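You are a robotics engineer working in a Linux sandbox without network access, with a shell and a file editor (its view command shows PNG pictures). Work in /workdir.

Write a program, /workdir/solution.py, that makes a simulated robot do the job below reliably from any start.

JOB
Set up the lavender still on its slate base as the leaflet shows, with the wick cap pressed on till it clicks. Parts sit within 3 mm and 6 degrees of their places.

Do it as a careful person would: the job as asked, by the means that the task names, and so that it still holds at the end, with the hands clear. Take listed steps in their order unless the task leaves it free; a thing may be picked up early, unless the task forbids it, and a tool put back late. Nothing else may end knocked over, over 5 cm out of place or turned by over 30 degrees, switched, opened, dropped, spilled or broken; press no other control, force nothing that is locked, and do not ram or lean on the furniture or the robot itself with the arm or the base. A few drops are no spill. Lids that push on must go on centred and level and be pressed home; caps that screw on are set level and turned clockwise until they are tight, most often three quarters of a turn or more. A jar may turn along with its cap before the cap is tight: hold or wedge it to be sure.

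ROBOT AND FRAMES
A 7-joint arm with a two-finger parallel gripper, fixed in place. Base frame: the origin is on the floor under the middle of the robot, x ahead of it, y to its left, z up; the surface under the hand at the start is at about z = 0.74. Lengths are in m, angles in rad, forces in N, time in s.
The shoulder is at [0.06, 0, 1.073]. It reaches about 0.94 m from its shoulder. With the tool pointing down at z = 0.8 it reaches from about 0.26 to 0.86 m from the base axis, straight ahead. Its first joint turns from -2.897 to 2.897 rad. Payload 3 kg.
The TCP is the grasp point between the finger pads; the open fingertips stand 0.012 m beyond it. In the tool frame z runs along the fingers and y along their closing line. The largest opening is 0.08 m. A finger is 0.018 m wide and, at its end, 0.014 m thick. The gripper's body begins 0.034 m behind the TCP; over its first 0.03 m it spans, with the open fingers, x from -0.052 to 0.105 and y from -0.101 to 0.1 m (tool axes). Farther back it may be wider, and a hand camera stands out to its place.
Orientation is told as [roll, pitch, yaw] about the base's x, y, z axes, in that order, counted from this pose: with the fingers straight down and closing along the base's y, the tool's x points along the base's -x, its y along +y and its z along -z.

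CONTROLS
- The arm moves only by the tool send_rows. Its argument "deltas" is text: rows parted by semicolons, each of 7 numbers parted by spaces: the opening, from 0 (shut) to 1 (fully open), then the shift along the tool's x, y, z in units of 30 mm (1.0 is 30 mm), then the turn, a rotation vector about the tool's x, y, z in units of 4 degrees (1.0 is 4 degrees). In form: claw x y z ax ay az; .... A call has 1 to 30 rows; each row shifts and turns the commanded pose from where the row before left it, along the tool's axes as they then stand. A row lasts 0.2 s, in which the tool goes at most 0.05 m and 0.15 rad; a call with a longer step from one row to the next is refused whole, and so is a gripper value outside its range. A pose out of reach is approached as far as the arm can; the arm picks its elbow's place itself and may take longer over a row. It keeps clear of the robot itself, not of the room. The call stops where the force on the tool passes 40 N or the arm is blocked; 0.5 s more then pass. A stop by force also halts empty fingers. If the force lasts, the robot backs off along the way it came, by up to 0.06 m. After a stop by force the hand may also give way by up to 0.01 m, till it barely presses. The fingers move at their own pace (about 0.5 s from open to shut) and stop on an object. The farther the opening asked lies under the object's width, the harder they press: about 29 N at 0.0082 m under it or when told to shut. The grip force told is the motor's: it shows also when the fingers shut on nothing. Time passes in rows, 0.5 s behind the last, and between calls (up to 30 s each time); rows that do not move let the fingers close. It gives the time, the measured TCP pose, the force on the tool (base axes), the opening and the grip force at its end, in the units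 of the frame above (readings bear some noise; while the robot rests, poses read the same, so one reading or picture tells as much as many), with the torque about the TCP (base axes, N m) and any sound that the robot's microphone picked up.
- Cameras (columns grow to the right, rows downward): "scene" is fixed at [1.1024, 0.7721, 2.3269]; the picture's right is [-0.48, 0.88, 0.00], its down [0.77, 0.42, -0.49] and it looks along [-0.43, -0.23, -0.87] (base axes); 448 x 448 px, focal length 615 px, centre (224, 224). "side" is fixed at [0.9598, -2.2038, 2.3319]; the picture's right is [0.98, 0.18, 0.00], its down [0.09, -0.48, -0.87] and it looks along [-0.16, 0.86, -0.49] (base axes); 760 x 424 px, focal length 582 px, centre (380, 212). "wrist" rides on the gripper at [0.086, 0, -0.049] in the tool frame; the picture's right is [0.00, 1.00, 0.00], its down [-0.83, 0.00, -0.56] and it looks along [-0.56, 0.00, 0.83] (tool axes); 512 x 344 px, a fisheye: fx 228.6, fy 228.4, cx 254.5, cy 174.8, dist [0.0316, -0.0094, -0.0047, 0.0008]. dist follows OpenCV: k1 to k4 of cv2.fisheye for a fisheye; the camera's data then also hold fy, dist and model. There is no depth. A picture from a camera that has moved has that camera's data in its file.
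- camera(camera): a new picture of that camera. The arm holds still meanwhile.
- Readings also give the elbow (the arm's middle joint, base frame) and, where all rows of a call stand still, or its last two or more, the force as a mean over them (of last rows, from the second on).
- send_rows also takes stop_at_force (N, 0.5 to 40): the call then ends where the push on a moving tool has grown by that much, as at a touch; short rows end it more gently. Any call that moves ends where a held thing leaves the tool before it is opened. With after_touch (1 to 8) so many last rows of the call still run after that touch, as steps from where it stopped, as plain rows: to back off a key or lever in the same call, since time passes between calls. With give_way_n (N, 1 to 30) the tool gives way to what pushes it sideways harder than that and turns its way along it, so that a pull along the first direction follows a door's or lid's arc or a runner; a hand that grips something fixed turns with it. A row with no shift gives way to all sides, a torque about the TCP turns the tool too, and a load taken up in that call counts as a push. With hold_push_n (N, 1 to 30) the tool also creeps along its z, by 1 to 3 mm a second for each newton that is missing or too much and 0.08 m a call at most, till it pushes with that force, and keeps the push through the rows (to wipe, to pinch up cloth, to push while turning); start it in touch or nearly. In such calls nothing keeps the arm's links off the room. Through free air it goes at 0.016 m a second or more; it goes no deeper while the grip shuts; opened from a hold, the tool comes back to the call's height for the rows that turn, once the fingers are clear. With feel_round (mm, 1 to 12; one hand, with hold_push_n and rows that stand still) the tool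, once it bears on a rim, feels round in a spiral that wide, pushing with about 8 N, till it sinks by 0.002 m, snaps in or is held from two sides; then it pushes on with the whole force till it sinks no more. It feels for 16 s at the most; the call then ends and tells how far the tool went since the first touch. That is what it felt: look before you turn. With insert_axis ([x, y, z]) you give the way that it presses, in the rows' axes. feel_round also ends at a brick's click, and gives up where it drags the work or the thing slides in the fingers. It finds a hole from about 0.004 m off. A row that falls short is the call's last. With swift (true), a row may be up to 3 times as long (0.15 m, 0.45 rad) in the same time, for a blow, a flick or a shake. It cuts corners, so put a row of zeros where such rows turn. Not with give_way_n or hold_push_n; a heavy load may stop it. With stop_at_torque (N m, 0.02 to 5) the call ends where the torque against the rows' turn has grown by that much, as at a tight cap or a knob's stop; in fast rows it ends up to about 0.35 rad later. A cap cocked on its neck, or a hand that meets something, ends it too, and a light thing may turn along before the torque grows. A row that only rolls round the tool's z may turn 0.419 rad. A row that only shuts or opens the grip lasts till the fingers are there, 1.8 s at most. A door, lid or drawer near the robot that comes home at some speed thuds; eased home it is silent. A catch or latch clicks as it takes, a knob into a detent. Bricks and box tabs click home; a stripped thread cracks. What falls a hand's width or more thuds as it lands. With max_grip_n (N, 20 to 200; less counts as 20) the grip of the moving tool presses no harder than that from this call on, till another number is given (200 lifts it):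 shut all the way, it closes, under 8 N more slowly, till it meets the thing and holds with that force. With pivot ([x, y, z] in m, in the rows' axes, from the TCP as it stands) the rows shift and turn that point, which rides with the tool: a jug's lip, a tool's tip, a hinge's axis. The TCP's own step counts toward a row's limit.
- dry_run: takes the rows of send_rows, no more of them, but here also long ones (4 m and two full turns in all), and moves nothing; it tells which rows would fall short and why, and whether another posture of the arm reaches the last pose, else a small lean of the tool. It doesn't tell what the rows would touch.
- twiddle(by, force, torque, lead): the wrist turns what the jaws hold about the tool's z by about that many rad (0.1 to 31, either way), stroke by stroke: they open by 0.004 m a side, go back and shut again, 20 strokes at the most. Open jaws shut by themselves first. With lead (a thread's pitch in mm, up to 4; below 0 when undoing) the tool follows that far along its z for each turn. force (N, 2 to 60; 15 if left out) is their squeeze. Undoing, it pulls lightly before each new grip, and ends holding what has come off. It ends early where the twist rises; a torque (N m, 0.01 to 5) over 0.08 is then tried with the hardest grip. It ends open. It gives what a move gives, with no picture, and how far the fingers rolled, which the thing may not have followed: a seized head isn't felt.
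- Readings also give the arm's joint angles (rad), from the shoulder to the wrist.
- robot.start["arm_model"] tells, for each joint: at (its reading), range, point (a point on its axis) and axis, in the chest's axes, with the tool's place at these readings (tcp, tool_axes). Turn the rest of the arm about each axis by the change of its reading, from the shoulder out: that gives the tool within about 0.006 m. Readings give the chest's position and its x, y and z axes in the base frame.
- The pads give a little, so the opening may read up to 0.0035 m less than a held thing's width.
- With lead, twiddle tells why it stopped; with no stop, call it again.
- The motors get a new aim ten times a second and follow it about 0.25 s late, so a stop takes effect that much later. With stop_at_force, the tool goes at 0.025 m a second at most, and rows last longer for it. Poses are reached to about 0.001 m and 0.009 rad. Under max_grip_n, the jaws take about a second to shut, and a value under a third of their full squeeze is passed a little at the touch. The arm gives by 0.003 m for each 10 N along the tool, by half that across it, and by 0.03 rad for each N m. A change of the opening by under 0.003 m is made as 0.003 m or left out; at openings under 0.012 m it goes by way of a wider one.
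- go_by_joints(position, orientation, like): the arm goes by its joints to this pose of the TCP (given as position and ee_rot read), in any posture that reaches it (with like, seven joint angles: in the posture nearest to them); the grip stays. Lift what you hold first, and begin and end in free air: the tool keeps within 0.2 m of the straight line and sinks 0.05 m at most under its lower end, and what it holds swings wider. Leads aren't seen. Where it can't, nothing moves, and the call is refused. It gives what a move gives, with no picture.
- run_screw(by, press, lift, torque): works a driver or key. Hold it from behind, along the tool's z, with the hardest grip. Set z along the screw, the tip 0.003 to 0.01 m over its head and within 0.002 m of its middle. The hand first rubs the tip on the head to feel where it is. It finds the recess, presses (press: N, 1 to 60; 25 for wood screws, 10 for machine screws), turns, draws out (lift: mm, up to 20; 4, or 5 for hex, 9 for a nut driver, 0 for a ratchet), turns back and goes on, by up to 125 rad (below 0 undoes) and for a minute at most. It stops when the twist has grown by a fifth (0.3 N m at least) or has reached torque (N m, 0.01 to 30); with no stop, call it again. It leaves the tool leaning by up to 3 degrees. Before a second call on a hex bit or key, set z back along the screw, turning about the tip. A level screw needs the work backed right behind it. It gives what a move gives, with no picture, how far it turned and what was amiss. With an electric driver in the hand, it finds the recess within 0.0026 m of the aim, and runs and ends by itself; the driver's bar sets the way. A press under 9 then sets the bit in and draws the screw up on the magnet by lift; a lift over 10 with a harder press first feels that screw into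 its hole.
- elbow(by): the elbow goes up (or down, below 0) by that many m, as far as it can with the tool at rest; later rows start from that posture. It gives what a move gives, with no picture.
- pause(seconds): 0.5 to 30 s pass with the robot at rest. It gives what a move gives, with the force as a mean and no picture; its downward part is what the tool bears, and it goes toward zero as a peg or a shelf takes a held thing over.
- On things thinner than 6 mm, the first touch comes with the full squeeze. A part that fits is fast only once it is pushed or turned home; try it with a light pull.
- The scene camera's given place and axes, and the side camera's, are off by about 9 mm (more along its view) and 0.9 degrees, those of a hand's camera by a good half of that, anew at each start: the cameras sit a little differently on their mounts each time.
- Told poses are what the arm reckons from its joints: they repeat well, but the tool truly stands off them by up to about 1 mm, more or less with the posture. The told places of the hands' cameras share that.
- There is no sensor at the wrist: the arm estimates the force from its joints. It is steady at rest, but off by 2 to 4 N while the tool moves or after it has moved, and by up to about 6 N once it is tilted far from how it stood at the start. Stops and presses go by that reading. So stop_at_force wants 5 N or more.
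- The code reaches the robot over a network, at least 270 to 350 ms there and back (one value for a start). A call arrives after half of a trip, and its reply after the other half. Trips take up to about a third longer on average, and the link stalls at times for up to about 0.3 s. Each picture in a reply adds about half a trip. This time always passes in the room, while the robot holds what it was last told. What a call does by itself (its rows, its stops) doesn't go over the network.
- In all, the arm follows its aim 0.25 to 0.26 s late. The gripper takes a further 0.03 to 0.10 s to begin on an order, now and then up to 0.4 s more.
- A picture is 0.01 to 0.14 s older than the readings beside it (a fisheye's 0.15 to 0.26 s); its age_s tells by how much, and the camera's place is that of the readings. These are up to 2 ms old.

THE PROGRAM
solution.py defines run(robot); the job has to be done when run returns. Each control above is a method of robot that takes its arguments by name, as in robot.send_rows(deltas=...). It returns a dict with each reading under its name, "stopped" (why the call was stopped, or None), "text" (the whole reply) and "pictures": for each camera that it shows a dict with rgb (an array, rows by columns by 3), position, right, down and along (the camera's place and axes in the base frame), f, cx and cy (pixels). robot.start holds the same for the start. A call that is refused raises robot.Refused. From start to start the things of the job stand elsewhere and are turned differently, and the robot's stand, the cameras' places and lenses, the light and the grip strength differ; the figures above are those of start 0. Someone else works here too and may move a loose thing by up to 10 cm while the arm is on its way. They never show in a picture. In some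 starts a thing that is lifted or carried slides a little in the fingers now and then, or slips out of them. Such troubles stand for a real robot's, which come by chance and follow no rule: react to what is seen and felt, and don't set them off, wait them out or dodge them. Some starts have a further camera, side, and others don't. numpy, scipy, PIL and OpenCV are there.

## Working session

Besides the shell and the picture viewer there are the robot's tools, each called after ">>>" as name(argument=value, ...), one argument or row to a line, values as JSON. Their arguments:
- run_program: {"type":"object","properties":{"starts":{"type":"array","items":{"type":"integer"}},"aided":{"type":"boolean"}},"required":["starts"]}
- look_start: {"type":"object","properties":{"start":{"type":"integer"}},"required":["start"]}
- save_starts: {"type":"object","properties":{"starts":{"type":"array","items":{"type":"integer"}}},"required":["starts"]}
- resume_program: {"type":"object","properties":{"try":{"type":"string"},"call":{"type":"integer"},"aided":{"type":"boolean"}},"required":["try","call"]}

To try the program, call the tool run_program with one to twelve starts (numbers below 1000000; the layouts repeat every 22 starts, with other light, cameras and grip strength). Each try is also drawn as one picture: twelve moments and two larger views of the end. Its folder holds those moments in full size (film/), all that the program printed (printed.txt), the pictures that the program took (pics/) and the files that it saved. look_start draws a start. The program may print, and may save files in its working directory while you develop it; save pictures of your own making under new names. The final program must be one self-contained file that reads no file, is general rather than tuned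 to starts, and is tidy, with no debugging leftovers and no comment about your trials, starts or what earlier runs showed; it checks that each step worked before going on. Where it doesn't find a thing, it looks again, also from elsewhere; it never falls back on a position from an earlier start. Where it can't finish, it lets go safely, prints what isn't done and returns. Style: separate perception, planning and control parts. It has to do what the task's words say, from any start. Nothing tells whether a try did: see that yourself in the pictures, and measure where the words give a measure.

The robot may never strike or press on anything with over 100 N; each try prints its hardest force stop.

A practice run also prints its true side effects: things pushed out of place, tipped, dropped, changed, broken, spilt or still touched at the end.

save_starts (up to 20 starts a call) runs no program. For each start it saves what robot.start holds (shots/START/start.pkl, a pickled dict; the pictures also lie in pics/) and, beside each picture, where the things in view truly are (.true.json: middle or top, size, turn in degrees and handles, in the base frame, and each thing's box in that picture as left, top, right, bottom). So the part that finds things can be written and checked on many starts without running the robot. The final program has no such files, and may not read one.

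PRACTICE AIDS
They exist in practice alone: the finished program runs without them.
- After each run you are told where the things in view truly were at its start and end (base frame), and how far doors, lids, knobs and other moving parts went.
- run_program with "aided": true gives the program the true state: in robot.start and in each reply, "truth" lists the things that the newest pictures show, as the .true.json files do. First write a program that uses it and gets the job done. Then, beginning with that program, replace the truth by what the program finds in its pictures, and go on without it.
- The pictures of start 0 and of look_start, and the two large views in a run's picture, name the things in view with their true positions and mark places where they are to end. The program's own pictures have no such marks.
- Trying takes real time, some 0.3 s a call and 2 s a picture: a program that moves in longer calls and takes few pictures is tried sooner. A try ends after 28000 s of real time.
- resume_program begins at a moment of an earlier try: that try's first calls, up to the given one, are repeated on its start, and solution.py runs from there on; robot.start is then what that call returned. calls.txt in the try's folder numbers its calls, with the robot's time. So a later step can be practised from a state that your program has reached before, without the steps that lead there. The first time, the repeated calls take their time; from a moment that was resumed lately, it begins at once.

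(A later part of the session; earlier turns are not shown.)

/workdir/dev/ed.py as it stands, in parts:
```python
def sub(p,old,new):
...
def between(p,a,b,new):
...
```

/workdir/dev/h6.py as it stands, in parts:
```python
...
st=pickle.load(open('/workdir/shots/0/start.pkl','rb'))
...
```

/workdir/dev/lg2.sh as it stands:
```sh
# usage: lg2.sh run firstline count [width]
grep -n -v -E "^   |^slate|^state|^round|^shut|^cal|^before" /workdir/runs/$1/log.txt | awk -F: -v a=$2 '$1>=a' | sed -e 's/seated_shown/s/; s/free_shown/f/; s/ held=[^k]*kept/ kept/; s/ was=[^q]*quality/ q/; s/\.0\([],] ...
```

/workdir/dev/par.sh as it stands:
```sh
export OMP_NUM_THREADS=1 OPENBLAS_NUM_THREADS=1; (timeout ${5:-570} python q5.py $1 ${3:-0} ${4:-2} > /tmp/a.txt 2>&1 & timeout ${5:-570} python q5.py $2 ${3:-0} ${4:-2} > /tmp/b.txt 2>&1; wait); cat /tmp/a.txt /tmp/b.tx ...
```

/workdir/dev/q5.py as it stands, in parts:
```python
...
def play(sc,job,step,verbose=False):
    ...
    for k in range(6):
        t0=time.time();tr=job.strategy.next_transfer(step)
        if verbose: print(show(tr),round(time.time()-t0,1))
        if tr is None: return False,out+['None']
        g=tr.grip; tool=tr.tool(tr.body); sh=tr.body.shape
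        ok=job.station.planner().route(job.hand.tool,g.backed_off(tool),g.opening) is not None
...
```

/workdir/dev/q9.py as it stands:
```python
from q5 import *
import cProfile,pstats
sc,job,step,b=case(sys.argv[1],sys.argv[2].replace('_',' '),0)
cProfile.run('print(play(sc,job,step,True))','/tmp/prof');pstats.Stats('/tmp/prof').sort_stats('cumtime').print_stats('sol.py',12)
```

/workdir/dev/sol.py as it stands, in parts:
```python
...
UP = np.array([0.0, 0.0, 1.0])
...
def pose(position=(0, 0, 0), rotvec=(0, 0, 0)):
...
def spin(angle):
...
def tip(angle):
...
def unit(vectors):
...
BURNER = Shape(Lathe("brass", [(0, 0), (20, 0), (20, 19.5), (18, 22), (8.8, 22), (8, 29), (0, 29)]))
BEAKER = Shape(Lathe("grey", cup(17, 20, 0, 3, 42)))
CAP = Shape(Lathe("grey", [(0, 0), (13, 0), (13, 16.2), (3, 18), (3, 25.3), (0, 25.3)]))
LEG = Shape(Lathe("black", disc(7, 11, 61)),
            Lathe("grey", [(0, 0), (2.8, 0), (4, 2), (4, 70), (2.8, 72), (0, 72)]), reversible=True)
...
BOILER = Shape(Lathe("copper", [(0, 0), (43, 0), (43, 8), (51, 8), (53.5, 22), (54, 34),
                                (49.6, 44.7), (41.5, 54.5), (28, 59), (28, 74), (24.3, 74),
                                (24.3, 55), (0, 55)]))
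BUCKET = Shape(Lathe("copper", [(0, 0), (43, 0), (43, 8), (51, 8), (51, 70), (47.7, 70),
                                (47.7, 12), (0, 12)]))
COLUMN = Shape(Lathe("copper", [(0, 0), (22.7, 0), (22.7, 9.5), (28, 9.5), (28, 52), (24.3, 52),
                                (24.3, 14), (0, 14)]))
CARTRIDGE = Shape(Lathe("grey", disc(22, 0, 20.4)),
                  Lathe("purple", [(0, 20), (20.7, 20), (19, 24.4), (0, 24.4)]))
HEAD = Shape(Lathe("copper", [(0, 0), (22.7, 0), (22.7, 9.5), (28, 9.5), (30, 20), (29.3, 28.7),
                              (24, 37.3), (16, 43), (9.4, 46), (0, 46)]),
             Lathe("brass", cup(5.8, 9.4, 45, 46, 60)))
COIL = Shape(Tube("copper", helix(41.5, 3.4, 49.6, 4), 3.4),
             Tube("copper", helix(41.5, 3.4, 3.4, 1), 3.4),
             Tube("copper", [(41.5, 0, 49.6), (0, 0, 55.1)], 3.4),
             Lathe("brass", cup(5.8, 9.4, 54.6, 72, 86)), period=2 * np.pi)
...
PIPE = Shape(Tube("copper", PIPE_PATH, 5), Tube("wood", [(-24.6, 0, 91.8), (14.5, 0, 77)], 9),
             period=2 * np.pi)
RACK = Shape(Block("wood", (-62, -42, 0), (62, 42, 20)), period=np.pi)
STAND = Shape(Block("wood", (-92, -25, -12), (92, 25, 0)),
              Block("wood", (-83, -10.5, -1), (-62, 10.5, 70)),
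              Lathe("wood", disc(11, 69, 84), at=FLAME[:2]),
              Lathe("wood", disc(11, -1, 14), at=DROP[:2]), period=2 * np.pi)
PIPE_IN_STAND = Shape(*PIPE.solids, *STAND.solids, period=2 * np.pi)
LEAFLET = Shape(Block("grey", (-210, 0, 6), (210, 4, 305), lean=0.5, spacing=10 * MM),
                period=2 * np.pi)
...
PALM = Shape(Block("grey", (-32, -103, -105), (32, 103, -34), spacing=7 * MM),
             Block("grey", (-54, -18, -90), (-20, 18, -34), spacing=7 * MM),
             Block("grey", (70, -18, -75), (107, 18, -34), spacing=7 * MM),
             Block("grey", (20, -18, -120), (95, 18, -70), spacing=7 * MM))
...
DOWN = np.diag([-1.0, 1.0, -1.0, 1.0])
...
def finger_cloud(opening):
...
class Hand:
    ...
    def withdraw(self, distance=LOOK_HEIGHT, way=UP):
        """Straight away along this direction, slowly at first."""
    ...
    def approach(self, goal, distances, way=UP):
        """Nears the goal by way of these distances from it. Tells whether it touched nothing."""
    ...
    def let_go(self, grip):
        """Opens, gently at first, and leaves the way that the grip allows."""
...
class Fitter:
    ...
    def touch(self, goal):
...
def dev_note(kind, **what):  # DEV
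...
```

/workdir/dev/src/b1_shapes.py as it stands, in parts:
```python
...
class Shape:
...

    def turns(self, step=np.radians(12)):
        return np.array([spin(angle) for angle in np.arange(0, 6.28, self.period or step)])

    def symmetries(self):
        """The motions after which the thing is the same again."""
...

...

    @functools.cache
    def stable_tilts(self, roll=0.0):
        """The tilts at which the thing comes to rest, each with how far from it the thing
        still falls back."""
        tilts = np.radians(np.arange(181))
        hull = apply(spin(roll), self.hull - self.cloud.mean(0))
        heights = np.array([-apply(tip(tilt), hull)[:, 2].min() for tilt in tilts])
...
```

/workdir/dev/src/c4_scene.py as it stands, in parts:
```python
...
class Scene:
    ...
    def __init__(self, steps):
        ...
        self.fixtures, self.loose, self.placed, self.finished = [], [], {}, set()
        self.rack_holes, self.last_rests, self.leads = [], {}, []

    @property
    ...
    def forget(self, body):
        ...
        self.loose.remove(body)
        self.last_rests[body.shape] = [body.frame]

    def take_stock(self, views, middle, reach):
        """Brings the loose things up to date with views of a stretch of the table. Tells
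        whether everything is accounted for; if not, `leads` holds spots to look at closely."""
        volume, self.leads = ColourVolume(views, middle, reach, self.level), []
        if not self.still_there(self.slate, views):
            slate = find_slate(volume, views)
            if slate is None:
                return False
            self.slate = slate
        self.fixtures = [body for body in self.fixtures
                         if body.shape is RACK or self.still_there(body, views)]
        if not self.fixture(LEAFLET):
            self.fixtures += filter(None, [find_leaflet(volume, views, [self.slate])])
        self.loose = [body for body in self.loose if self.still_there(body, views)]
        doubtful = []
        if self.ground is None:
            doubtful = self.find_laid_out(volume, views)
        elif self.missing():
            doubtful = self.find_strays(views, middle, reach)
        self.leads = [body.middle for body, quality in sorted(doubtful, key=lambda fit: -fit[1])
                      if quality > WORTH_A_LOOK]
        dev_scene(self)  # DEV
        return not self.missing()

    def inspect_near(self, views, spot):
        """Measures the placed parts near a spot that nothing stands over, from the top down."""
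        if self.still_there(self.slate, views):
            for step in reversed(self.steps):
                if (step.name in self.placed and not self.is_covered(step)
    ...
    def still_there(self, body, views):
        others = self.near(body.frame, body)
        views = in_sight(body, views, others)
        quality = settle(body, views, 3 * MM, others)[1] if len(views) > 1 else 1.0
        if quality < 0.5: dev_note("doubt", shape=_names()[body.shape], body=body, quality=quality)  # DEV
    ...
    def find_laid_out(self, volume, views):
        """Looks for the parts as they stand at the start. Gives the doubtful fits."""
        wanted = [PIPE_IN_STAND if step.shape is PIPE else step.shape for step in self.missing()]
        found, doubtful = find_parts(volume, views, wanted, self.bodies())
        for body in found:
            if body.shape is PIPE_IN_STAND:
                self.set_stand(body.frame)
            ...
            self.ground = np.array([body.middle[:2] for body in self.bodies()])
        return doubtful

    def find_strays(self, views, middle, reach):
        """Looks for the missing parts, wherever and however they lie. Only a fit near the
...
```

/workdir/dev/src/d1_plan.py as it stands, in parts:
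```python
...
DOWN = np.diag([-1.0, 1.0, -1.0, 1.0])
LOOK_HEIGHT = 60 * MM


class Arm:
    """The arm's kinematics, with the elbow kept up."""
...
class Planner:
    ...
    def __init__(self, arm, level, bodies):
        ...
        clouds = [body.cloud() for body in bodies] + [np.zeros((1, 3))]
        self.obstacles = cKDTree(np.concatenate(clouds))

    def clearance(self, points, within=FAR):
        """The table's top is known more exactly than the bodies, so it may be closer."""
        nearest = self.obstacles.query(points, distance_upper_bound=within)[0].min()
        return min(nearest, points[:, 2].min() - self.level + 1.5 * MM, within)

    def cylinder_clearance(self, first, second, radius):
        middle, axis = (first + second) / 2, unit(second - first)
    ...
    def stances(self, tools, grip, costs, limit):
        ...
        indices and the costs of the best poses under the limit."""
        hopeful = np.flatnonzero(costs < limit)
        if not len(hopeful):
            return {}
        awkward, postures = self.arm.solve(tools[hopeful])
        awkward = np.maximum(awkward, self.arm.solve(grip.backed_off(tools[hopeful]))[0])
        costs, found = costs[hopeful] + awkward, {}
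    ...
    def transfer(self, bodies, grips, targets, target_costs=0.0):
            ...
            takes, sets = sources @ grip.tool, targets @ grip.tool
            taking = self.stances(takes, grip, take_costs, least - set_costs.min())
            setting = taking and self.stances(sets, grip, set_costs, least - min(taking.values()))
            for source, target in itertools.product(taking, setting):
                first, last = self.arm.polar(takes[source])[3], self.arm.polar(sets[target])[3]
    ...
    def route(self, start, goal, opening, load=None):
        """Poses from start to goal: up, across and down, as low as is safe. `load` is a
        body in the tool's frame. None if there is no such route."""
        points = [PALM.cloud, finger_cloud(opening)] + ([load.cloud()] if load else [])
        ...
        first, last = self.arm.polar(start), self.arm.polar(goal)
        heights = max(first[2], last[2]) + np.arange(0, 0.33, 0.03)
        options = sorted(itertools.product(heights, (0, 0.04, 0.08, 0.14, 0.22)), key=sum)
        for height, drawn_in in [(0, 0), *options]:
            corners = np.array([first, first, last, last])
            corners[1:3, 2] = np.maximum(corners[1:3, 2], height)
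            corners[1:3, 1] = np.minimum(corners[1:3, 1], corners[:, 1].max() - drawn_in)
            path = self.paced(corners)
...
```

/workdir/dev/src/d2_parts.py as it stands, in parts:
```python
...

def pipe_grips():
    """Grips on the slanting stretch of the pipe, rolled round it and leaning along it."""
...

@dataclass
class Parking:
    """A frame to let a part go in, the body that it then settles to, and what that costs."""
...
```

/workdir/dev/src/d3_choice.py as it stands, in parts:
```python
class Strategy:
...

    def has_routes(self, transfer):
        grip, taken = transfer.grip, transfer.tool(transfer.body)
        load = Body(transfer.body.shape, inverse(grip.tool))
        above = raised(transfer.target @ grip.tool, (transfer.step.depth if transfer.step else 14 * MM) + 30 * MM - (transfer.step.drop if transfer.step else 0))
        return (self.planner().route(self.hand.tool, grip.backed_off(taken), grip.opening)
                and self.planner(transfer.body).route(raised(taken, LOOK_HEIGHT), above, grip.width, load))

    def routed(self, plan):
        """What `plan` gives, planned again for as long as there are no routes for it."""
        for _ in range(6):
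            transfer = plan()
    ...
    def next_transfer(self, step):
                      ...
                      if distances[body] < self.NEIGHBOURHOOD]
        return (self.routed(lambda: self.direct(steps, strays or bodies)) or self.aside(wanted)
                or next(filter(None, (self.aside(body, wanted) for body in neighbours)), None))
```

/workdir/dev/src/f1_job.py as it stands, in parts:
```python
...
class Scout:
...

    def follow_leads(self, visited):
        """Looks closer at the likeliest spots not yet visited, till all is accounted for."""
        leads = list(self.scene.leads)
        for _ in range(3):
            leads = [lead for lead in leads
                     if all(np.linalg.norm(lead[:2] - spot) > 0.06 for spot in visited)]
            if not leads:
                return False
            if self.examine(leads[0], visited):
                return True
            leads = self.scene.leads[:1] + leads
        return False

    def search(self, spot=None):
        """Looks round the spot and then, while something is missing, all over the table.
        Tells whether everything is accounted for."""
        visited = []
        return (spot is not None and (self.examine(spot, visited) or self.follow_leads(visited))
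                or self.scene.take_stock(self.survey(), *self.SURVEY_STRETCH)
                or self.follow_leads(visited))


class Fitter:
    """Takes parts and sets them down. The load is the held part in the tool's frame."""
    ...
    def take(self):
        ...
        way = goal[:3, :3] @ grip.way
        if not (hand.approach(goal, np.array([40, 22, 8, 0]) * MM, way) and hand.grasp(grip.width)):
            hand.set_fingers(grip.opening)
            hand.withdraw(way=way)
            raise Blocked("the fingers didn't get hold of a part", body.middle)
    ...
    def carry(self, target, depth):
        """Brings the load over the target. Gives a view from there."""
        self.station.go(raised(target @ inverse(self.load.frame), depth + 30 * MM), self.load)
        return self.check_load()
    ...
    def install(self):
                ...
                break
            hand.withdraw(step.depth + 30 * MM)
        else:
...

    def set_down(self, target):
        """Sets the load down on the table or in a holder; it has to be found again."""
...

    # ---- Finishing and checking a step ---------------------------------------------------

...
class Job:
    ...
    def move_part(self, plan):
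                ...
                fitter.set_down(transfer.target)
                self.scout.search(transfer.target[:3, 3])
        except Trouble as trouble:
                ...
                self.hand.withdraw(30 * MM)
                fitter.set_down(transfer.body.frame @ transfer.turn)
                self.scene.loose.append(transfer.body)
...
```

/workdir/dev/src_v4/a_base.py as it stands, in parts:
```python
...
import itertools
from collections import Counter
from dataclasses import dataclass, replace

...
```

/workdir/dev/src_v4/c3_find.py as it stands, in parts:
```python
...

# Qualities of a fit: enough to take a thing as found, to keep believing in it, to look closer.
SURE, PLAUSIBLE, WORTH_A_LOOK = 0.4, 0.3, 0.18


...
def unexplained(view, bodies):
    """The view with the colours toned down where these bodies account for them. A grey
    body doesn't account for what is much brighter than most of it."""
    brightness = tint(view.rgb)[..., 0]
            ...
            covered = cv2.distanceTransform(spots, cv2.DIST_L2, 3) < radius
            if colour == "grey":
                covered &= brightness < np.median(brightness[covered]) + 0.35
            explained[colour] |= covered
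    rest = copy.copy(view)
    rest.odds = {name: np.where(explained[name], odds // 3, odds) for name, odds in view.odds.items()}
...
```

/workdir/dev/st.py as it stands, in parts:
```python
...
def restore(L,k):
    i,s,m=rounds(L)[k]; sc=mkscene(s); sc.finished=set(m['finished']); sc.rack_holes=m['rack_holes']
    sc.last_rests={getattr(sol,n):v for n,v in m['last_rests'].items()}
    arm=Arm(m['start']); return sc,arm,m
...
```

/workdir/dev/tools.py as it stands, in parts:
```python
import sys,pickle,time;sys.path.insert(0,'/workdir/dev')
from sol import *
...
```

```bash
cd /workdir/dev; mkdir -p /tmp/h1; cp sol.py q5.py st.py logs.py tools.py h6.py mont.py /tmp/h1/; cd /tmp/h1; sed -i "s#/workdir/dev#/tmp/h1#" tools.py; (sh /workdir/dev/par.sh pipe,coil,cartridge,burner leg_3,beaker,wick_cap 0 2 2400 > /tmp/h1/out.txt 2>&1 &) ; cd /workdir/runs; sh ../dev/lg2.sh 016_start13 690 60 165
```

```text
690:drop [column] name=COLUMN at=[481.9,393.3,917.8]/[-0,-0,36] k=11 n=16
692:trouble [column] what=a part slipped out of the fingers tool=[481.5,393.3,958.7]/[55.5,-171.1,0.3]
704:inspect [column] name=bucket s=0.88 f=0.887 off=0.391 part=[0.4,1,0]/[-0,0.1,167.3]
705:inspect [column] name=boiler s=0.769 f=0.772 off=0.454 part=[-0.3,1.3,0]/[-0.1,0.1,96.1]
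706:doubt [column] shape=CARTRIDGE body=[798.9,252.9,739.8]/[0,0,0] q=0
707:stray [column] shape=COLUMN body=[306.1,340.7,789]/[48.9,-158.1,-36.6] q=0.467 middle=[481.5,393.3,958.7]
708:stray [column] shape=CARTRIDGE body=[639.2,350.5,779.8]/[101.4,41.2,-101.4] q=0.528 middle=[481.5,393.3,958.7]
709:scene placed 13 missing ['column','cartridge'] 
723:inspect [column] name=bucket s=0.887 f=0.897 off=0.296 part=[-0.1,0.8,0.3]/[-0.1,0.1,168.4]
724:stray [column] shape=COLUMN body=[807.6,337.8,739.8]/[0,0,0] q=0.192 middle=[630.5,342,779.8]
725:stray [column] shape=CARTRIDGE body=[799.1,252.8,739.8]/[0,0,0] q=0.735 middle=[630.5,342,779.8]
726:scene placed 13 missing ['column','cartridge'] 
742:stray [column] shape=COLUMN body=[926.3,215.3,791.8]/[0,180,0] q=0.268 middle=[799.1,252.8,752]
743:stray [column] shape=CARTRIDGE body=[799,253,739.8]/[0,0,0] q=0.816 middle=[799.1,252.8,752]
744:scene placed 13 missing ['column'] 
759:stray [column] shape=COLUMN body=[971.6,153.3,739.8]/[0,0,0] q=0.441 middle=[926.3,215.3,765.8]
760:scene placed 13 missing [] 
768:look [column] body=[834.2,107.2,739.4]/[-0.3,0.2,93.1] q=0.836 grip=[0,0,77]/[127.3,127.3,0] cost=0.164 to=None
774:look [column] body=[834.2,107.4,739.4]/[-0.3,0.2,93.1] q=0.816 grip=[0,0,77]/[127.3,127.3,0] cost=0.15 to=None
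786:load [column] kept=0.782 merit=0.782 slid=[-0.2,0.5,-0.4]/[-0.1,0.1,-0.5] most=0.964
791:sunk [column] proud=-0.505 miss=[-0.3,0.3,-0.5]
805:stray [column] shape=COIL body=[319.4,559.6,739.8]/[0,0,160.7] q=0.677 middle=[320,560,739.8]
806:scene placed 13 missing [] 
815:look [column] body=[798.9,252.9,739.8]/[0,0,0] q=0.69 grip=[0,0,25.3]/[0,172,0] cost=2.14 to=None
824:drop [column] name=CARTRIDGE at=[775.5,234.1,795.5]/[0,0,41.8] k=1 n=10
826:trouble [column] what=a part slipped out of the fingers tool=[775.6,234.3,822.1]/[-61.3,161,4.2]
843:stray [column] shape=CARTRIDGE body=[788.5,239.2,739.8]/[0,0,0] q=0.782 middle=[775.6,234.3,822.1]
844:scene placed 13 missing [] 
852:look [column] body=[788.5,239.2,739.8]/[0,0,0] q=0.725 grip=[0,0,24]/[0,180,0] cost=0.46 to=None
865:load [column] kept=0.613 merit=0.613 slid=[-0.1,0.2,0.2]/[-0.1,0.2,-0] most=0.271
870:sunk [column] proud=0.298 miss=[0.9,0,0.3]
885:stray [column] shape=CARTRIDGE body=[700.7,180.3,739.8]/[0,0,40] q=0.783 middle=[700,180,739.8]
886:scene placed 13 missing [] 
894:look [column] body=[701.3,180.4,739.8]/[0,0,40] q=0.779 grip=[0,0,24]/[0,180,0] cost=0.00499 to=None
905:load [column] kept=0.625 merit=0.625 slid=[0.2,0.3,-0]/[0,0.1,-0] most=0.305
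910:sunk [column] proud=-0.264 miss=[0.5,0.1,-0.3]
927:stray [column] shape=CARTRIDGE body=[700.2,180.1,739.8]/[0,0,20] q=0.786 middle=[700,180,739.8]
928:scene placed 13 missing [] 
936:look [column] body=[700.3,180.1,739.8]/[0,0,20] q=0.72 grip=[0,0,24]/[0,180,0] cost=0.0015 to=None
947:load [column] kept=0.633 merit=0.633 slid=[0.4,0.2,0.2]/[-0,0.1,-0] most=0.445
952:sunk [column] proud=0.15 miss=[-0.2,-0.3,0.1]
969:stray [column] shape=CARTRIDGE body=[698.8,179,739.8]/[0,0,20] q=0.804 middle=[700,180,739.8]
970:scene placed 13 missing [] 
978:look [column] body=[699.4,179.5,739.8]/[0,0,20] q=0.796 grip=[0,0,24]/[0,180,0] cost=0.00154 to=None
989:load [column] kept=0.653 merit=0.653 slid=[0.3,0.2,0]/[0,0.1,-0] most=0.316
994:sunk [column] proud=-0.0399 miss=[0.5,0.6,-0]
1011:stray [column] shape=CARTRIDGE body=[699.7,180.4,739.8]/[0,0,0] q=0.794 middle=[700,180,739.8]
1012:scene placed 13 missing [] 
1020:look [column] body=[699.8,180.6,739.8]/[0,0,0] q=0.733 grip=[0,0,24]/[0,180,0] cost=0.00495 to=None
1031:load [column] kept=0.609 merit=0.609 slid=[-0.2,0.2,-0.2]/[0.2,0.3,0] most=0.331
1036:sunk [column] proud=-0.301 miss=[0,0.1,-0.3]
1053:stray [column] shape=CARTRIDGE body=[699.8,180.1,739.8]/[0,0,20] q=0.778 middle=[700,180,739.8]
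1054:scene placed 13 missing [] 
1062:look [column] body=[699.4,180.3,739.8]/[0,0,20] q=0.717 grip=[0,0,24]/[0,180,0] cost=0.00151 to=None
1073:load [column] kept=0.634 merit=0.634 slid=[-0.5,0.2,-0.2]/[0.2,0.2,0] most=0.537
1078:sunk [column] proud=-0.146 miss=[-0.6,0.2,-0.1]
1095:stray [column] shape=CARTRIDGE body=[699.7,180.6,739.8]/[0,0,20] q=0.789 middle=[700,180,739.8]
1096:scene placed 13 missing [] 
1104:look [column] body=[700.1,180.8,739.8]/[0,0,20] q=0.683 grip=[0,0,24]/[0,180,0] cost=0.00154 to=None
1115:load [column] kept=0.629 merit=0.629 slid=[0.2,0.3,0.4]/[0.2,0,0] most=0.421
```

```bash
cd /workdir/dev; cat > /tmp/e.py <<'EOF'
import sys; sys.path.insert(0,'/workdir/dev')
from ed import *
p='/workdir/dev/src/c3_find.py'
sub(p,'''# Qualities of a fit: enough to take a thing as found, to keep believing in it, to look closer.
SURE, PLAUSIBLE, WORTH_A_LOOK = 0.4, 0.3, 0.18
''','''# Qualities of a fit: enough to search no further, to go by, to keep believing in a thing,
# to look closer.
CERTAIN, SURE, PLAUSIBLE, WORTH_A_LOOK = 0.58, 0.4, 0.3, 0.18
''')
sub(p,'''    body doesn't account for what is much brighter than most of it."""''','''    body doesn't account for what is much brighter than most of it. The leaflet is printed
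    with pictures of the parts, so it accounts for any colour."""''')
sub(p,'''            if colour == "grey":
                covered &= brightness < np.median(brightness[covered]) + 0.35
            explained[colour] |= covered
''','''            if colour == "grey" and body.shape is not LEAFLET:
                covered &= brightness < np.median(brightness[covered]) + 0.35
            for name in COLOURS if body.shape is LEAFLET else [colour]:
                explained[name] |= covered
''')
p='/workdir/dev/src/c4_scene.py'
sub(p,'''        self.rack_holes, self.last_rests, self.leads = [], {}, []
''','''        self.rack_holes, self.last_rests = [], defaultdict(list)
        self.leads, self.hunches = [], []
''')
sub(p,'''        self.last_rests[body.shape] = [body.frame]
''','''        self.last_rests[body.shape].append(body.frame)
''')
between(p,'    def take_stock(','    def inspect_near(','''    def take_stock(self, views, middle, reach):
        """Brings the loose things up to date with views of a stretch of the table. Tells
        whether everything is accounted for; if not, `leads` holds fits to look at closely."""
        volume = ColourVolume(views, middle, reach, self.level)
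        if not self.still_there(self.slate, views):
            slate = find_slate(volume, views)
            if slate is None:
                return False
            self.slate = slate
        self.fixtures = [body for body in self.fixtures
                         if body.shape is RACK or self.still_there(body, views)]
        if not self.fixture(LEAFLET):
            self.fixtures += filter(None, [find_leaflet(volume, views, [self.slate])])
        for body in [body for body in self.loose if not self.still_there(body, views)]:
            self.forget(body)
        if self.ground is None:
            self.find_laid_out(volume, views)
        else:
            for step in self.missing():
                self.find_stray(step.shape, views, middle, reach)
        wanted = [step.shape for step in self.missing()]
        wanted += [PIPE_IN_STAND] * (PIPE in wanted)
        self.leads = [fit for fit in self.leads if fit[0].shape in wanted and fit[1] > WORTH_A_LOOK
                      and is_possible(fit[0], self.loose)]
        dev_scene(self)  # DEV
        return not wanted

''')
sub(p,'''        others = self.near(body.frame, body)
        views = in_sight(body, views, others)
        quality = settle''','''        others = self.bodies(body)
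        views = in_sight(body, views, others)
        quality = settle''')
sub(p,'''as they stand at the start. Gives the doubtful fits."""''','''as they stand at the start."""''')
sub(p,'''        for body in found:
            if body.shape is PIPE_IN_STAND:''','''        self.leads += doubtful
        for body in found:
            if body.shape is PIPE_IN_STAND:''')
between(p,'''        return doubtful

    def find_strays''',None,'''
    def find_stray(self, shape, views, middle, reach):
        """Looks for a missing part, wherever and however it lies. Only a good fit near the
        middle of the views is taken; poorer ones there are kept as hunches."""
        known = [body for body in self.bodies() if body.shape is not STAND]
        views = [unexplained(view, known) for view in views]
        volume = ColourVolume(views, middle, reach, self.level)
        seeds = [self.slate.frame @ step.place for step in self.open_steps(shape)]
        seeds += self.last_rests[shape][-3:] + self.rack_holes * (shape is LEG)
        if shape is PIPE:
            for body in find_parts(volume, views, [PIPE_IN_STAND], known)[0]:
                self.set_stand(body.frame)
                seeds.append(body.frame)
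        fits = stray_fits(volume, views, shape, self.bodies(), seeds)
        close = [fit for fit in fits if np.linalg.norm(fit[0].middle[:2] - middle[:2]) < CLOSE_BY]
        dev_note("stray", shape=_names()[shape], body=best_of(fits)[0], quality=best_of(fits)[1], close=best_of(close)[1], middle=np.array(middle))  # DEV
        body, quality = best_of(close)
        if quality > CERTAIN:
            self.accept(body)
        else:
            self.leads += fits
            self.hunches += close

    def accept(self, body):
        """Counts a part that was found as placed if it is in a place of its kind, else as loose."""
        for step in self.open_steps(body.shape):
            off = misfit(body.frame, self.slate.frame @ step.place, body.shape)
            if off < (2 if step.drop else SITS_WELL):
                self.placed[step.name] = Body(body.shape, inverse(self.slate.frame) @ body.frame)
                return
        self.loose.append(body)

    def go_by_hunches(self):
        """Takes the best hunches for the missing parts. Tells whether none is missing then."""
        for step in self.missing():
            body, quality = best_of(fit for fit in self.hunches if fit[0].shape is step.shape
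                                    and is_possible(fit[0], self.loose))
            if quality > SURE:
                self.accept(body)
        return not self.missing()
''')
sub('/workdir/dev/src/a_base.py','import Counter\n','import Counter, defaultdict\n')
p='/workdir/dev/src/f1_job.py'
between(p,'    def follow_leads(','class Fitter','''    def follow_leads(self, visited):
        """Looks closer at the likeliest spots not yet visited, till all is accounted for."""
        for _ in range(3):
            lead, _ = best_of(fit for fit in self.scene.leads if all(
                np.linalg.norm(fit[0].middle[:2] - spot) > 0.05 for spot in visited))
            if lead is None:
                return False
            if self.examine(lead.middle, visited):
                return True
        return False

    def search(self, spot=None):
        """Looks round the spot and then, while something is missing, all over the table.
        Tells whether everything is accounted for."""
        scene, visited = self.scene, []
        scene.leads, scene.hunches = [], []
        return (spot is not None and (self.examine(spot, visited) or self.follow_leads(visited))
                or scene.take_stock(self.survey(), *self.SURVEY_STRETCH)
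                or self.follow_leads(visited) or scene.go_by_hunches())


''')
sub(p,'''        if not (hand.approach(goal, np.array([40, 22, 8, 0]) * MM, way) and hand.grasp(grip.width)):
''','''        hand.approach(goal, np.array([40, 22, 8, 0]) * MM, way)
        if gap(hand.tool, goal) > 2.5 * MM or not hand.grasp(grip.width):
''')
between(p,'    def set_down(','    # ---- Finishing','''    def set_down(self, target, anyway=False):
        """Sets the load down on the table or in a holder; it has to be found again."""
        for attempt in range(3):
            if attempt:
                self.hand.withdraw(SETTING_DEPTH + HEADROOM)
            self.carry(target, SETTING_DEPTH)
            if self.insert(target, SETTING_DEPTH, feel=attempt > 0) < 6 * MM:
                break
        else:
            if not anyway:
                raise Blocked("a part can't be set down there", target[:3, 3])
        self.hand.let_go(self.transfer.grip)
        self.scene.last_rests[self.load.shape].append(target)

''')
sub(p,'fitter.set_down(transfer.body.frame @ transfer.turn)','fitter.set_down(transfer.body.frame @ transfer.turn, anyway=True)')
sub(p,'depth + 30 * MM), self.load)','depth + HEADROOM), self.load)')
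sub(p,'hand.withdraw(step.depth + 30 * MM)','hand.withdraw(step.depth + HEADROOM)')
sub(p,'''                self.scout.search(transfer.target[:3, 3])''','''                self.scout.search(apply(transfer.target, transfer.body.shape.middle))''')
p='/workdir/dev/src/d1_plan.py'
sub(p,'LOOK_HEIGHT = 60 * MM\n','''LOOK_HEIGHT = 60 * MM
# How deep a holder may be, and how far over the mouth of its seat a load is brought.
SETTING_DEPTH, HEADROOM = 14 * MM, 30 * MM
''')
sub(p,'''        options = sorted(itertools.product(heights, (0, 0.04, 0.08, 0.14, 0.22)), key=sum)
        for height, drawn_in in [(0, 0), *options]:
            corners = np.array([first, first, last, last])
''','''        options = sorted(itertools.product(heights, (0, 0.04, 0.08, 0.14, 0.22)), key=sum)
        for lean_kept, (height, drawn_in) in itertools.product((1, 0.5, 0), options):
            corners = np.array([first, first, last, last])
            corners[1:3, 4:] *= lean_kept
''')
sub(p,'''as low as is safe. `load` is a
        body in the tool's frame. None if there is no such route."""''','''as low as is safe, with less lean
        up there if need be. `load` is a body in the tool's frame. None if there is no route."""''')
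sub(p,'''        heights = max(first[2], last[2]) + np.arange(0, 0.33, 0.03)
''','''        heights = max(first[2], last[2]) + np.arange(0, 0.33, 0.03)
''')
sub(p,'''itertools.product((1, 0.5, 0), options):''','''itertools.product((1, 0.5, 0), [(0, 0), *options]):''')
p='/workdir/dev/src/d3_choice.py'
between(p,'    def has_routes(','    def routed(','''    def has_routes(self, transfer):
        body, grip, step = transfer.body, transfer.grip, transfer.step
        taken, load = transfer.tool(body), Body(body.shape, inverse(grip.tool))
        rise = HEADROOM + (step.depth - step.drop if step else SETTING_DEPTH)
        return (self.planner().route(self.hand.tool, grip.backed_off(taken), grip.opening)
                and self.planner(body).route(raised(taken, LOOK_HEIGHT),
                                             raised(transfer.target @ grip.tool, rise),
                                             grip.width, load))

''')
between(p,'''        return (self.routed(lambda: self.direct(steps''',None,'''        transfer = (self.routed(lambda: self.direct(steps, strays or bodies)) or self.aside(wanted)
                    or next(filter(None, (self.aside(body, wanted) for body in neighbours)), None))
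        if transfer is None:
            scene.forget(wanted)
            raise Trouble(f"there is no way to take the {step.name}", wanted.middle)
        return transfer
''')
sub('/workdir/dev/q5.py',"t0=time.time();tr=job.strategy.next_transfer(step)\n","t0=time.time()\n        try: tr=job.strategy.next_transfer(step)\n        except Trouble: tr=None\n")
sub('/workdir/dev/st.py',"sc.last_rests={getattr(sol,n):v for n,v in m['last_rests'].items()}","sc.last_rests.update({getattr(sol,n):v for n,v in m['last_rests'].items()})")
EOF
python /tmp/e.py; sh build.sh; cat n1.py; cat /tmp/a.txt /tmp/b.txt
```

```text
"""Replays every close look at which something was missing."""
from logs import *
sol.DEV['print']=False
def episodes(L,P):
    """yield (scene entry before, pics, middle, strays) for each take_stock with strays"""
    last=None;pics_=[];strays=[];n=-1;more=None
    for e in L:
        k=e['kind']
        if k=='pic':
            n+=1
            if e['tag']=='views_from': pics_.append(n)
            else: pics_=[]
        elif k=='stray': strays.append(e)
        elif k=='more': more=e
        elif k=='scene':
            if strays and last is not None and last['ground'] is not None: yield last,pics_,strays,more,e
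            last=e;pics_=[];strays=[]
        elif k in('before','state'): last=e;pics_=[]
def replay(L,P,before,idx,strays,more,after):
    # known bodies: those after the look, without the strays that it found
    sc=mkscene(after);found=[s['body'] for s in strays if s['body'] is not None]
    sc.loose=[b for b in sc.loose if not any(np.allclose(b.frame,f) for f in found)]
    sc.placed={k:v for k,v in sc.placed.items() if not any(np.allclose(sc.slate.frame@v.frame,f) for f in found)}
    sc.last_rests={getattr(sol,k):v for k,v in more['last_rests'].items()}
    V=[mkview(P[i],P) for i in idx];mid=np.array(strays[0]['middle']);got=[]
    old=sol.dev_note;sol.dev_note=lambda kind,**w:got.append(w) if kind=='stray' else None
    t=time.time();sc.find_strays(V,mid,0.22 if len(mid)==3 else 0.6);sol.dev_note=old
    return V,got,time.time()-t,sc
if __name__=='__main__':
    run=sys.argv[1];L,P=loadlog(run);E=list(episodes(L,P));sel=eval(sys.argv[2]) if len(sys.argv)>2 else range(len(E));ims=[]
    for k in sel:
        if k>=len(E): break
        V,got,dt,sc=replay(L,P,*E[k])
        for s in E[k][2]:
            g=next((g for g in got if g['shape']==s['shape']),None)
            f=lambda F:'-' if F is None else f"{np.round(apply(F,getattr(sol,s['shape']).middle)*1000).astype(int).tolist()} t{np.degrees(tilt_of(F)):.0f}"
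            print(run,k,s['shape'],f"pics {E[k][1][:1]}+{len(V)} at {np.round(np.array(s['middle'])[:2]*1000)} old {f(s['body'])} q{s['quality']:.2f} | new",f"{f(g['body'] and g['body'].frame)} q{g['quality']:.2f} {dt:.0f}s" if g else None,flush=True)
            if g and g['body']:
                nv=nearest_views(V,g['body'],1)
                if nv: ims.append(lab(overlay(nv[0],[g['body']],size=250,pad=1.6),f"{k} {s['shape']} {g['quality']:.2f}"))
    if ims: mont(ims,6,f'/workdir/view/{run}.png')
pipe 6/11 moves 2.0 t60 008_start1:None | 010_start5:None | 013_start14:None | 013_start16:None | 013_start8:None
```

```bash
cd /workdir/dev; pkill -f q5.py; cat /tmp/a.txt /tmp/b.txt; cat > /tmp/e.py <<'EOF'
import sys; sys.path.insert(0,'/workdir/dev')
from ed import *
p='/workdir/dev/src/d1_plan.py'
sub(p,'''        self.obstacles = cKDTree(np.concatenate(clouds))
''','''        self.obstacles = cKDTree(np.concatenate(clouds))
        self.heights = np.zeros((400, 400))
        np.maximum.at(self.heights, self.cells(self.obstacles.data), self.obstacles.data[:, 2])

    @staticmethod
    def cells(points):
        return tuple(np.moveaxis((points[..., :2] / (4 * MM) + 100).clip(0, 399).astype(int), -1, 0))
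''')
sub(p,'''        hopeful = np.flatnonzero(costs < limit)
        if not len(hopeful):
''','''        hopeful = np.flatnonzero(costs < limit)
        palms = PALM.cloud[::12] @ tools[hopeful, :3, :3].swapaxes(1, 2) + tools[hopeful, None, :3, 3]
        hopeful = hopeful[(palms[..., 2] > self.heights[self.cells(palms)] + 3 * MM).all(1)]
        if not len(hopeful):
''')
sub(p,'''            taking = self.stances(takes, grip, take_costs, least - set_costs.min())
            setting = taking and self.stances(sets, grip, set_costs, least - min(taking.values()))
''','''            setting = self.stances(sets, grip, set_costs, least - take_costs.min())
            taking = setting and self.stances(takes, grip, take_costs, least - min(setting.values()))
''')
EOF
python /tmp/e.py; sh build.sh; export OMP_NUM_THREADS=1 OPENBLAS_NUM_THREADS=1; (timeout 400 python q9.py 012_start3 leg_3 > /tmp/a.txt 2>&1 & timeout 400 python q9.py 010_start3 burner > /tmp/b.txt 2>&1; wait); cat /tmp/a.txt /tmp/b.txt | grep -v "^$\|Ordered\|List red\|/tmp/prof" | cut -c1-150; python q6.py 010_start5 pipe 30; python q6.py 008_start1 pipe 30
```

```text
pipe 6/11 moves 2.0 t60 008_start1:None | 010_start5:None | 013_start14:None | 013_start16:None | 013_start8:None
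LEG to=None cost=0.5 take=[184.0, 469.0, 804.0] lean 0 set=[188.0, 527.0, 804.0] lean 0 tilt 0->0 6.3
LEG to=None cost=4.1 take=[243.0, 440.0, 754.0] lean -0 set=[100.0, 608.0, 754.0] lean 0 tilt 90->90 5.1
LEG to=None cost=7.8 take=[100.0, 622.0, 757.0] lean -20 set=[192.0, 463.0, 808.0] lean 70 tilt 90->0 1.2
LEG to=leg 3 cost=0.1 take=[160.0, 556.0, 804.0] lean 0 set=[391.0, 469.0, 802.0] lean 0 tilt 0->0 1.0
(True, ['0>0', '90>90', '90>0', '0>P'])
         9355648 function calls (9342755 primitive calls) in 14.152 seconds
   ncalls  tottime  percall  cumtime  percall filename:lineno(function)
        4    0.002    0.001   13.533    3.383 /workdir/dev/sol.py:1805(next_transfer)
        4    0.007    0.002   10.892    2.723 /workdir/dev/sol.py:1760(aside)
       24    0.033    0.001    7.243    0.302 /workdir/dev/sol.py:1482(transfer)
       10    0.000    0.000    6.020    0.602 /workdir/dev/sol.py:1740(routed)
      173    0.040    0.000    5.694    0.033 /workdir/dev/sol.py:1461(stances)
        8    0.002    0.000    5.123    0.640 /workdir/dev/sol.py:1770(best)
    10608    0.048    0.000    4.928    0.000 /workdir/dev/sol.py:364(lies_like)
    10632    0.050    0.000    4.873    0.000 /workdir/dev/sol.py:275(symmetries)
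    21300    0.181    0.000    4.705    0.000 /workdir/dev/sol.py:272(turns)
   673143    3.458    0.000    4.502    0.000 /workdir/dev/sol.py:42(pose)
   648758    0.158    0.000    4.493    0.000 /workdir/dev/sol.py:53(spin)
      352    0.361    0.001    3.146    0.009 /workdir/dev/sol.py:1326(solve)
CAP to=None cost=0.5 take=[587.0, 501.0, 755.0] lean 0 set=[640.0, 160.0, 755.0] lean 0 tilt 0->0 17.0
BURNER to=None cost=7.4 take=[570.0, 581.0, 769.0] lean 23 set=[744.0, 298.0, 771.0] lean 12 tilt 90->98 16.7
BURNER to=None cost=10.1 take=[740.0, 300.0, 763.0] lean 35 set=[100.0, 603.0, 764.0] lean -23 tilt 90->32 5.2
BURNER to=burner cost=2.1 take=[100.0, 601.0, 759.0] lean -0 set=[381.0, 516.0, 777.0] lean 0 tilt 0->0 0.7
(True, ['CAP0>0', '90>98', '90>32', '0>P'])
         20276270 function calls (20248899 primitive calls) in 40.296 seconds
   ncalls  tottime  percall  cumtime  percall filename:lineno(function)
        4    0.002    0.000   39.616    9.904 /workdir/dev/sol.py:1805(next_transfer)
        4    0.002    0.000   38.611    9.653 /workdir/dev/sol.py:1760(aside)
       12    0.045    0.004   37.214    3.101 /workdir/dev/sol.py:1482(transfer)
      784    0.275    0.000   36.585    0.047 /workdir/dev/sol.py:1461(stances)
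        8    0.001    0.000   36.511    4.564 /workdir/dev/sol.py:1770(best)
       10    0.000    0.000   23.595    2.359 /workdir/dev/sol.py:1740(routed)
     7326    0.033    0.000   20.273    0.003 /workdir/dev/sol.py:1448(tightness)
    15106   18.717    0.001   19.032    0.001 /workdir/dev/sol.py:1414(clearance)
        4    0.000    0.000   16.591    4.148 /workdir/dev/sol.py:1775(<lambda>)
     1516    1.826    0.001   15.997    0.011 /workdir/dev/sol.py:1326(solve)
     7176    0.007    0.000   11.496    0.002 /workdir/dev/sol.py:1453(<lambda>)
     7326    0.007    0.000    7.264    0.001 /workdir/dev/sol.py:1452(<lambda>)
at [0.36 0.84 0.75] r 0.8919050929666356 axis vs radial 146.46641321249615 up [-0.   -1.    0.05] 3950 800
23
at [0.14 0.75 0.75] r 0.7576273760583387 axis vs radial -68.7843983302166 up [-0.    1.    0.05] 3950 800
23
```

```bash
cd /workdir/dev; cat > /tmp/e.py <<'EOF'
import sys; sys.path.insert(0,'/workdir/dev')
from ed import *
p='/workdir/dev/src/d2_parts.py'
between(p,'def pipe_grips(','@dataclass\nclass Parking','''SLEEVE, SLANT = np.array([-5, 0, 84.4]), unit(np.array([145, 0, -55.0]))


def pipe_grips():
    """Grips on the slanting stretch of the pipe, rolled round it and leaning along it."""
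    leans, grips = np.radians(range(-56, 57, 8)), []
    for offset, width in ((0, 18), (-10, 18), (10, 18), (-36, 10), (-46, 10), (38, 10), (56, 10)):
        for roll, pitch, yaw in itertools.product(leans, leans, (0, np.pi)):
            tool = pose((SLEEVE + offset * SLANT) * MM, roll * SLANT) @ tip(pitch) @ spin(yaw) @ DOWN
            grips.append(Grip(tool, width * MM, upward(tool), abs(offset) / 35))
    return grips


def holds(at, width, yaws=(0,), slant=0.0):
    """Frames at a point (mm) with y across the part and z along the line that the pads touch."""
    return [(pose(np.array(at) * MM, (0, slant, 0)) @ spin(yaw), width * MM)
            for yaw in np.radians(yaws)]


# Where a part that has fallen over can be held.
SIDE_HOLDS = {
    BURNER: holds((0, 0, 12), 40),
    BEAKER: holds((0, 0, 32), 40) + holds((0, 0, 12), 40),
    CAP: holds((0, 0, 10), 26),
    LEG: holds((0, 0, 55), 14) + holds((0, 0, 44), 14),
    BOILER: holds((0, 0, 68), 56),
    BUCKET: holds((0, 48.9, 63), 4, (0, 180)),
    COLUMN: holds((0, 0, 42), 56) + holds((0, 0, 20), 56),
    CARTRIDGE: holds((0, 0, 10), 44),
    HEAD: holds((0, 0, 54), 19) + holds((0, 0, 23), 60),
    COIL: (holds((0, 0, 77), 19, range(0, 360, 30))
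           + holds((0, 41.5, 8), 7, (0, 180)) + holds((0, -41.5, 8), 7, (0, 180))),
    PIPE: holds((72.5, 0, 34), 10, (90, 270)) + holds(SLEEVE, 18, (90, 270), np.arccos(SLANT[2])),
}


@functools.cache
def side_grips(shape):
    """Grips from all round the closing line at which the hand itself clears the part. The
    pads have to reach well past the line that they touch."""
    grips, shortfalls = [], (0, 4, 6, 8, 10, 12.5)
    for hold, width in SIDE_HOLDS.get(shape, []):
        margins = (finger_cloud(width + 14 * MM), 2.5 * MM), (PALM.cloud, 6 * MM)
        for pitch, short in itertools.product(np.radians(range(-180, 180, 5)), shortfalls):
            tool = hold @ tip(pitch) @ pose(short * MM * UP) @ DOWN
            reach = (12 - short) * abs(np.sin(pitch)) + 9 * abs(np.cos(pitch))
            if reach > 3.9 and all(
                    shape.tree.query(apply(tool, cloud), distance_upper_bound=margin)[0].min() > margin
                    for cloud, margin in margins):
                grips.append(Grip(tool, width, -UP, short / 12))
    return grips


''')
p='/workdir/dev/src/b1_shapes.py'
sub(p,'''    def turns(self, step=np.radians(12)):
        return np.array([spin(angle) for angle in np.arange(0, 6.28, self.period or step)])

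    def symm''','''    @functools.cache
    def turns(self):
        return np.array([spin(angle) for angle in np.arange(0, 6.28, self.period or np.radians(12))])

    @functools.cache
    def symm''')
EOF
python /tmp/e.py; sh build.sh; sh par.sh pipe,coil,cartridge,burner leg_3,beaker,wick_cap
```

```text
pipe 7/11 moves 2.3 t140 008_start1:None | 010_start5:None | 012_start10:None | 013_start14:None | 013_start16:87>87 87>0 0>0(67s) 0>P | 013_start8:87>56(35s) 87>P
coil 3/11 moves 2.3 t175 010_start3:None | 010_start5:HEAD0>0 None | 012_start10:133>106 90>24(65s) 0>P | 012_start3:None | 012_start6:None | 013_start14:HEAD0>0 None | 013_start16:None | 013_start18:HEAD0>0 None | 013_start8:None
cartridge 7/11 moves 2.1 t189 008_start1:None | 010_start3:90>90(22s) 90>24 0>P | 012_start3:None | 012_start6:90>40(29s) 0>P | 013_start14:None | 013_start18:90>40(20s) 0>P | 013_start2:None
leg 3 10/11 moves 1.9 t71 012_start6:0>0 0>0 0>0 0>0 0>0 0>0
beaker 10/11 moves 1.4 t95 010_start5:None
wick cap 11/11 moves 2.5 t106 
```

```bash
cd /workdir; ls; ls dev dev/src; wc -l dev/src/*; cat dev/build.sh; ls runs | tail -20
```

```text
dev
pics
runs
shots
solution.py
start0
view
dev:
build.sh
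cal0.py
cal1.py
e1.py
e2.py
e3.py
e4.py
ed.py
ed1.py
ed2.py
ed3.py
ed4.py
ed5.py
ed6.py
f1.py
f10.py
f11.py
f2.py
f3.py
f4.py
f5.py
f6.py
f7.py
f8.py
f9.py
g1.py
g2.py
geo.py
h1.py
h2.py
h3.py
h4.py
h5.py
h6.py
i1.py
i2.py
i3.py
i4.py
i5.py
i6.py
i7.py
i8.py
i9.py
j1.py
j2.py
j3.py
j4.py
k1.py
k2.py
k3.py
k4.py
k5.py
k6.py
k7.py
k8.py
k9.py
leaf.py
lg.sh
lg2.sh
logs.py
m1.py
m2.py
m3.py
m4.py
mont.py
mot.py
mounts007.pkl
n1.py
n2.py
n3.py
n4.py
n5.py
n6.py
n6b.py
n7.py
n8.py
n9.py
p2.py
par.sh
prof.py
q1.py
q2.py
q3.py
q4.py
q5.py
q6.py
q7.py
q8.py
q9.py
slides.py
sol.py
solution_v3_standalone.py
src
src_v1
src_v2
src_v3
src_v4
st.py
t1.py
tools.py
x0.npy
x1.py
x2.py
x3.py
x4.py

dev/src:
a_base.py
b1_shapes.py
b2_parts.py
c1_see.py
c2_cal.py
c3_find.py
c4_scene.py
d1_plan.py
d2_parts.py
d3_choice.py
e1_hand.py
f1_job.py
g_dev.py
   125 dev/src/a_base.py
   293 dev/src/b1_shapes.py
    84 dev/src/b2_parts.py
   152 dev/src/c1_see.py
    24 dev/src/c2_cal.py
   255 dev/src/c3_find.py
   358 dev/src/c4_scene.py
   282 dev/src/d1_plan.py
   144 dev/src/d2_parts.py
   121 dev/src/d3_choice.py
   178 dev/src/e1_hand.py
   433 dev/src/f1_job.py
    43 dev/src/g_dev.py
  2492 total
cd /workdir; cat $(ls dev/src/*.py | LC_ALL=C sort) > dev/sol.py
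013_start7
013_start8
013_start9
014_start13
014_start14
014_start15
014_start2
014_start6
014_start7
014_start8
014_start9
015_start0
016_start13
016_start14
016_start15
016_start2
016_start6
016_start7
016_start8
016_start9
```

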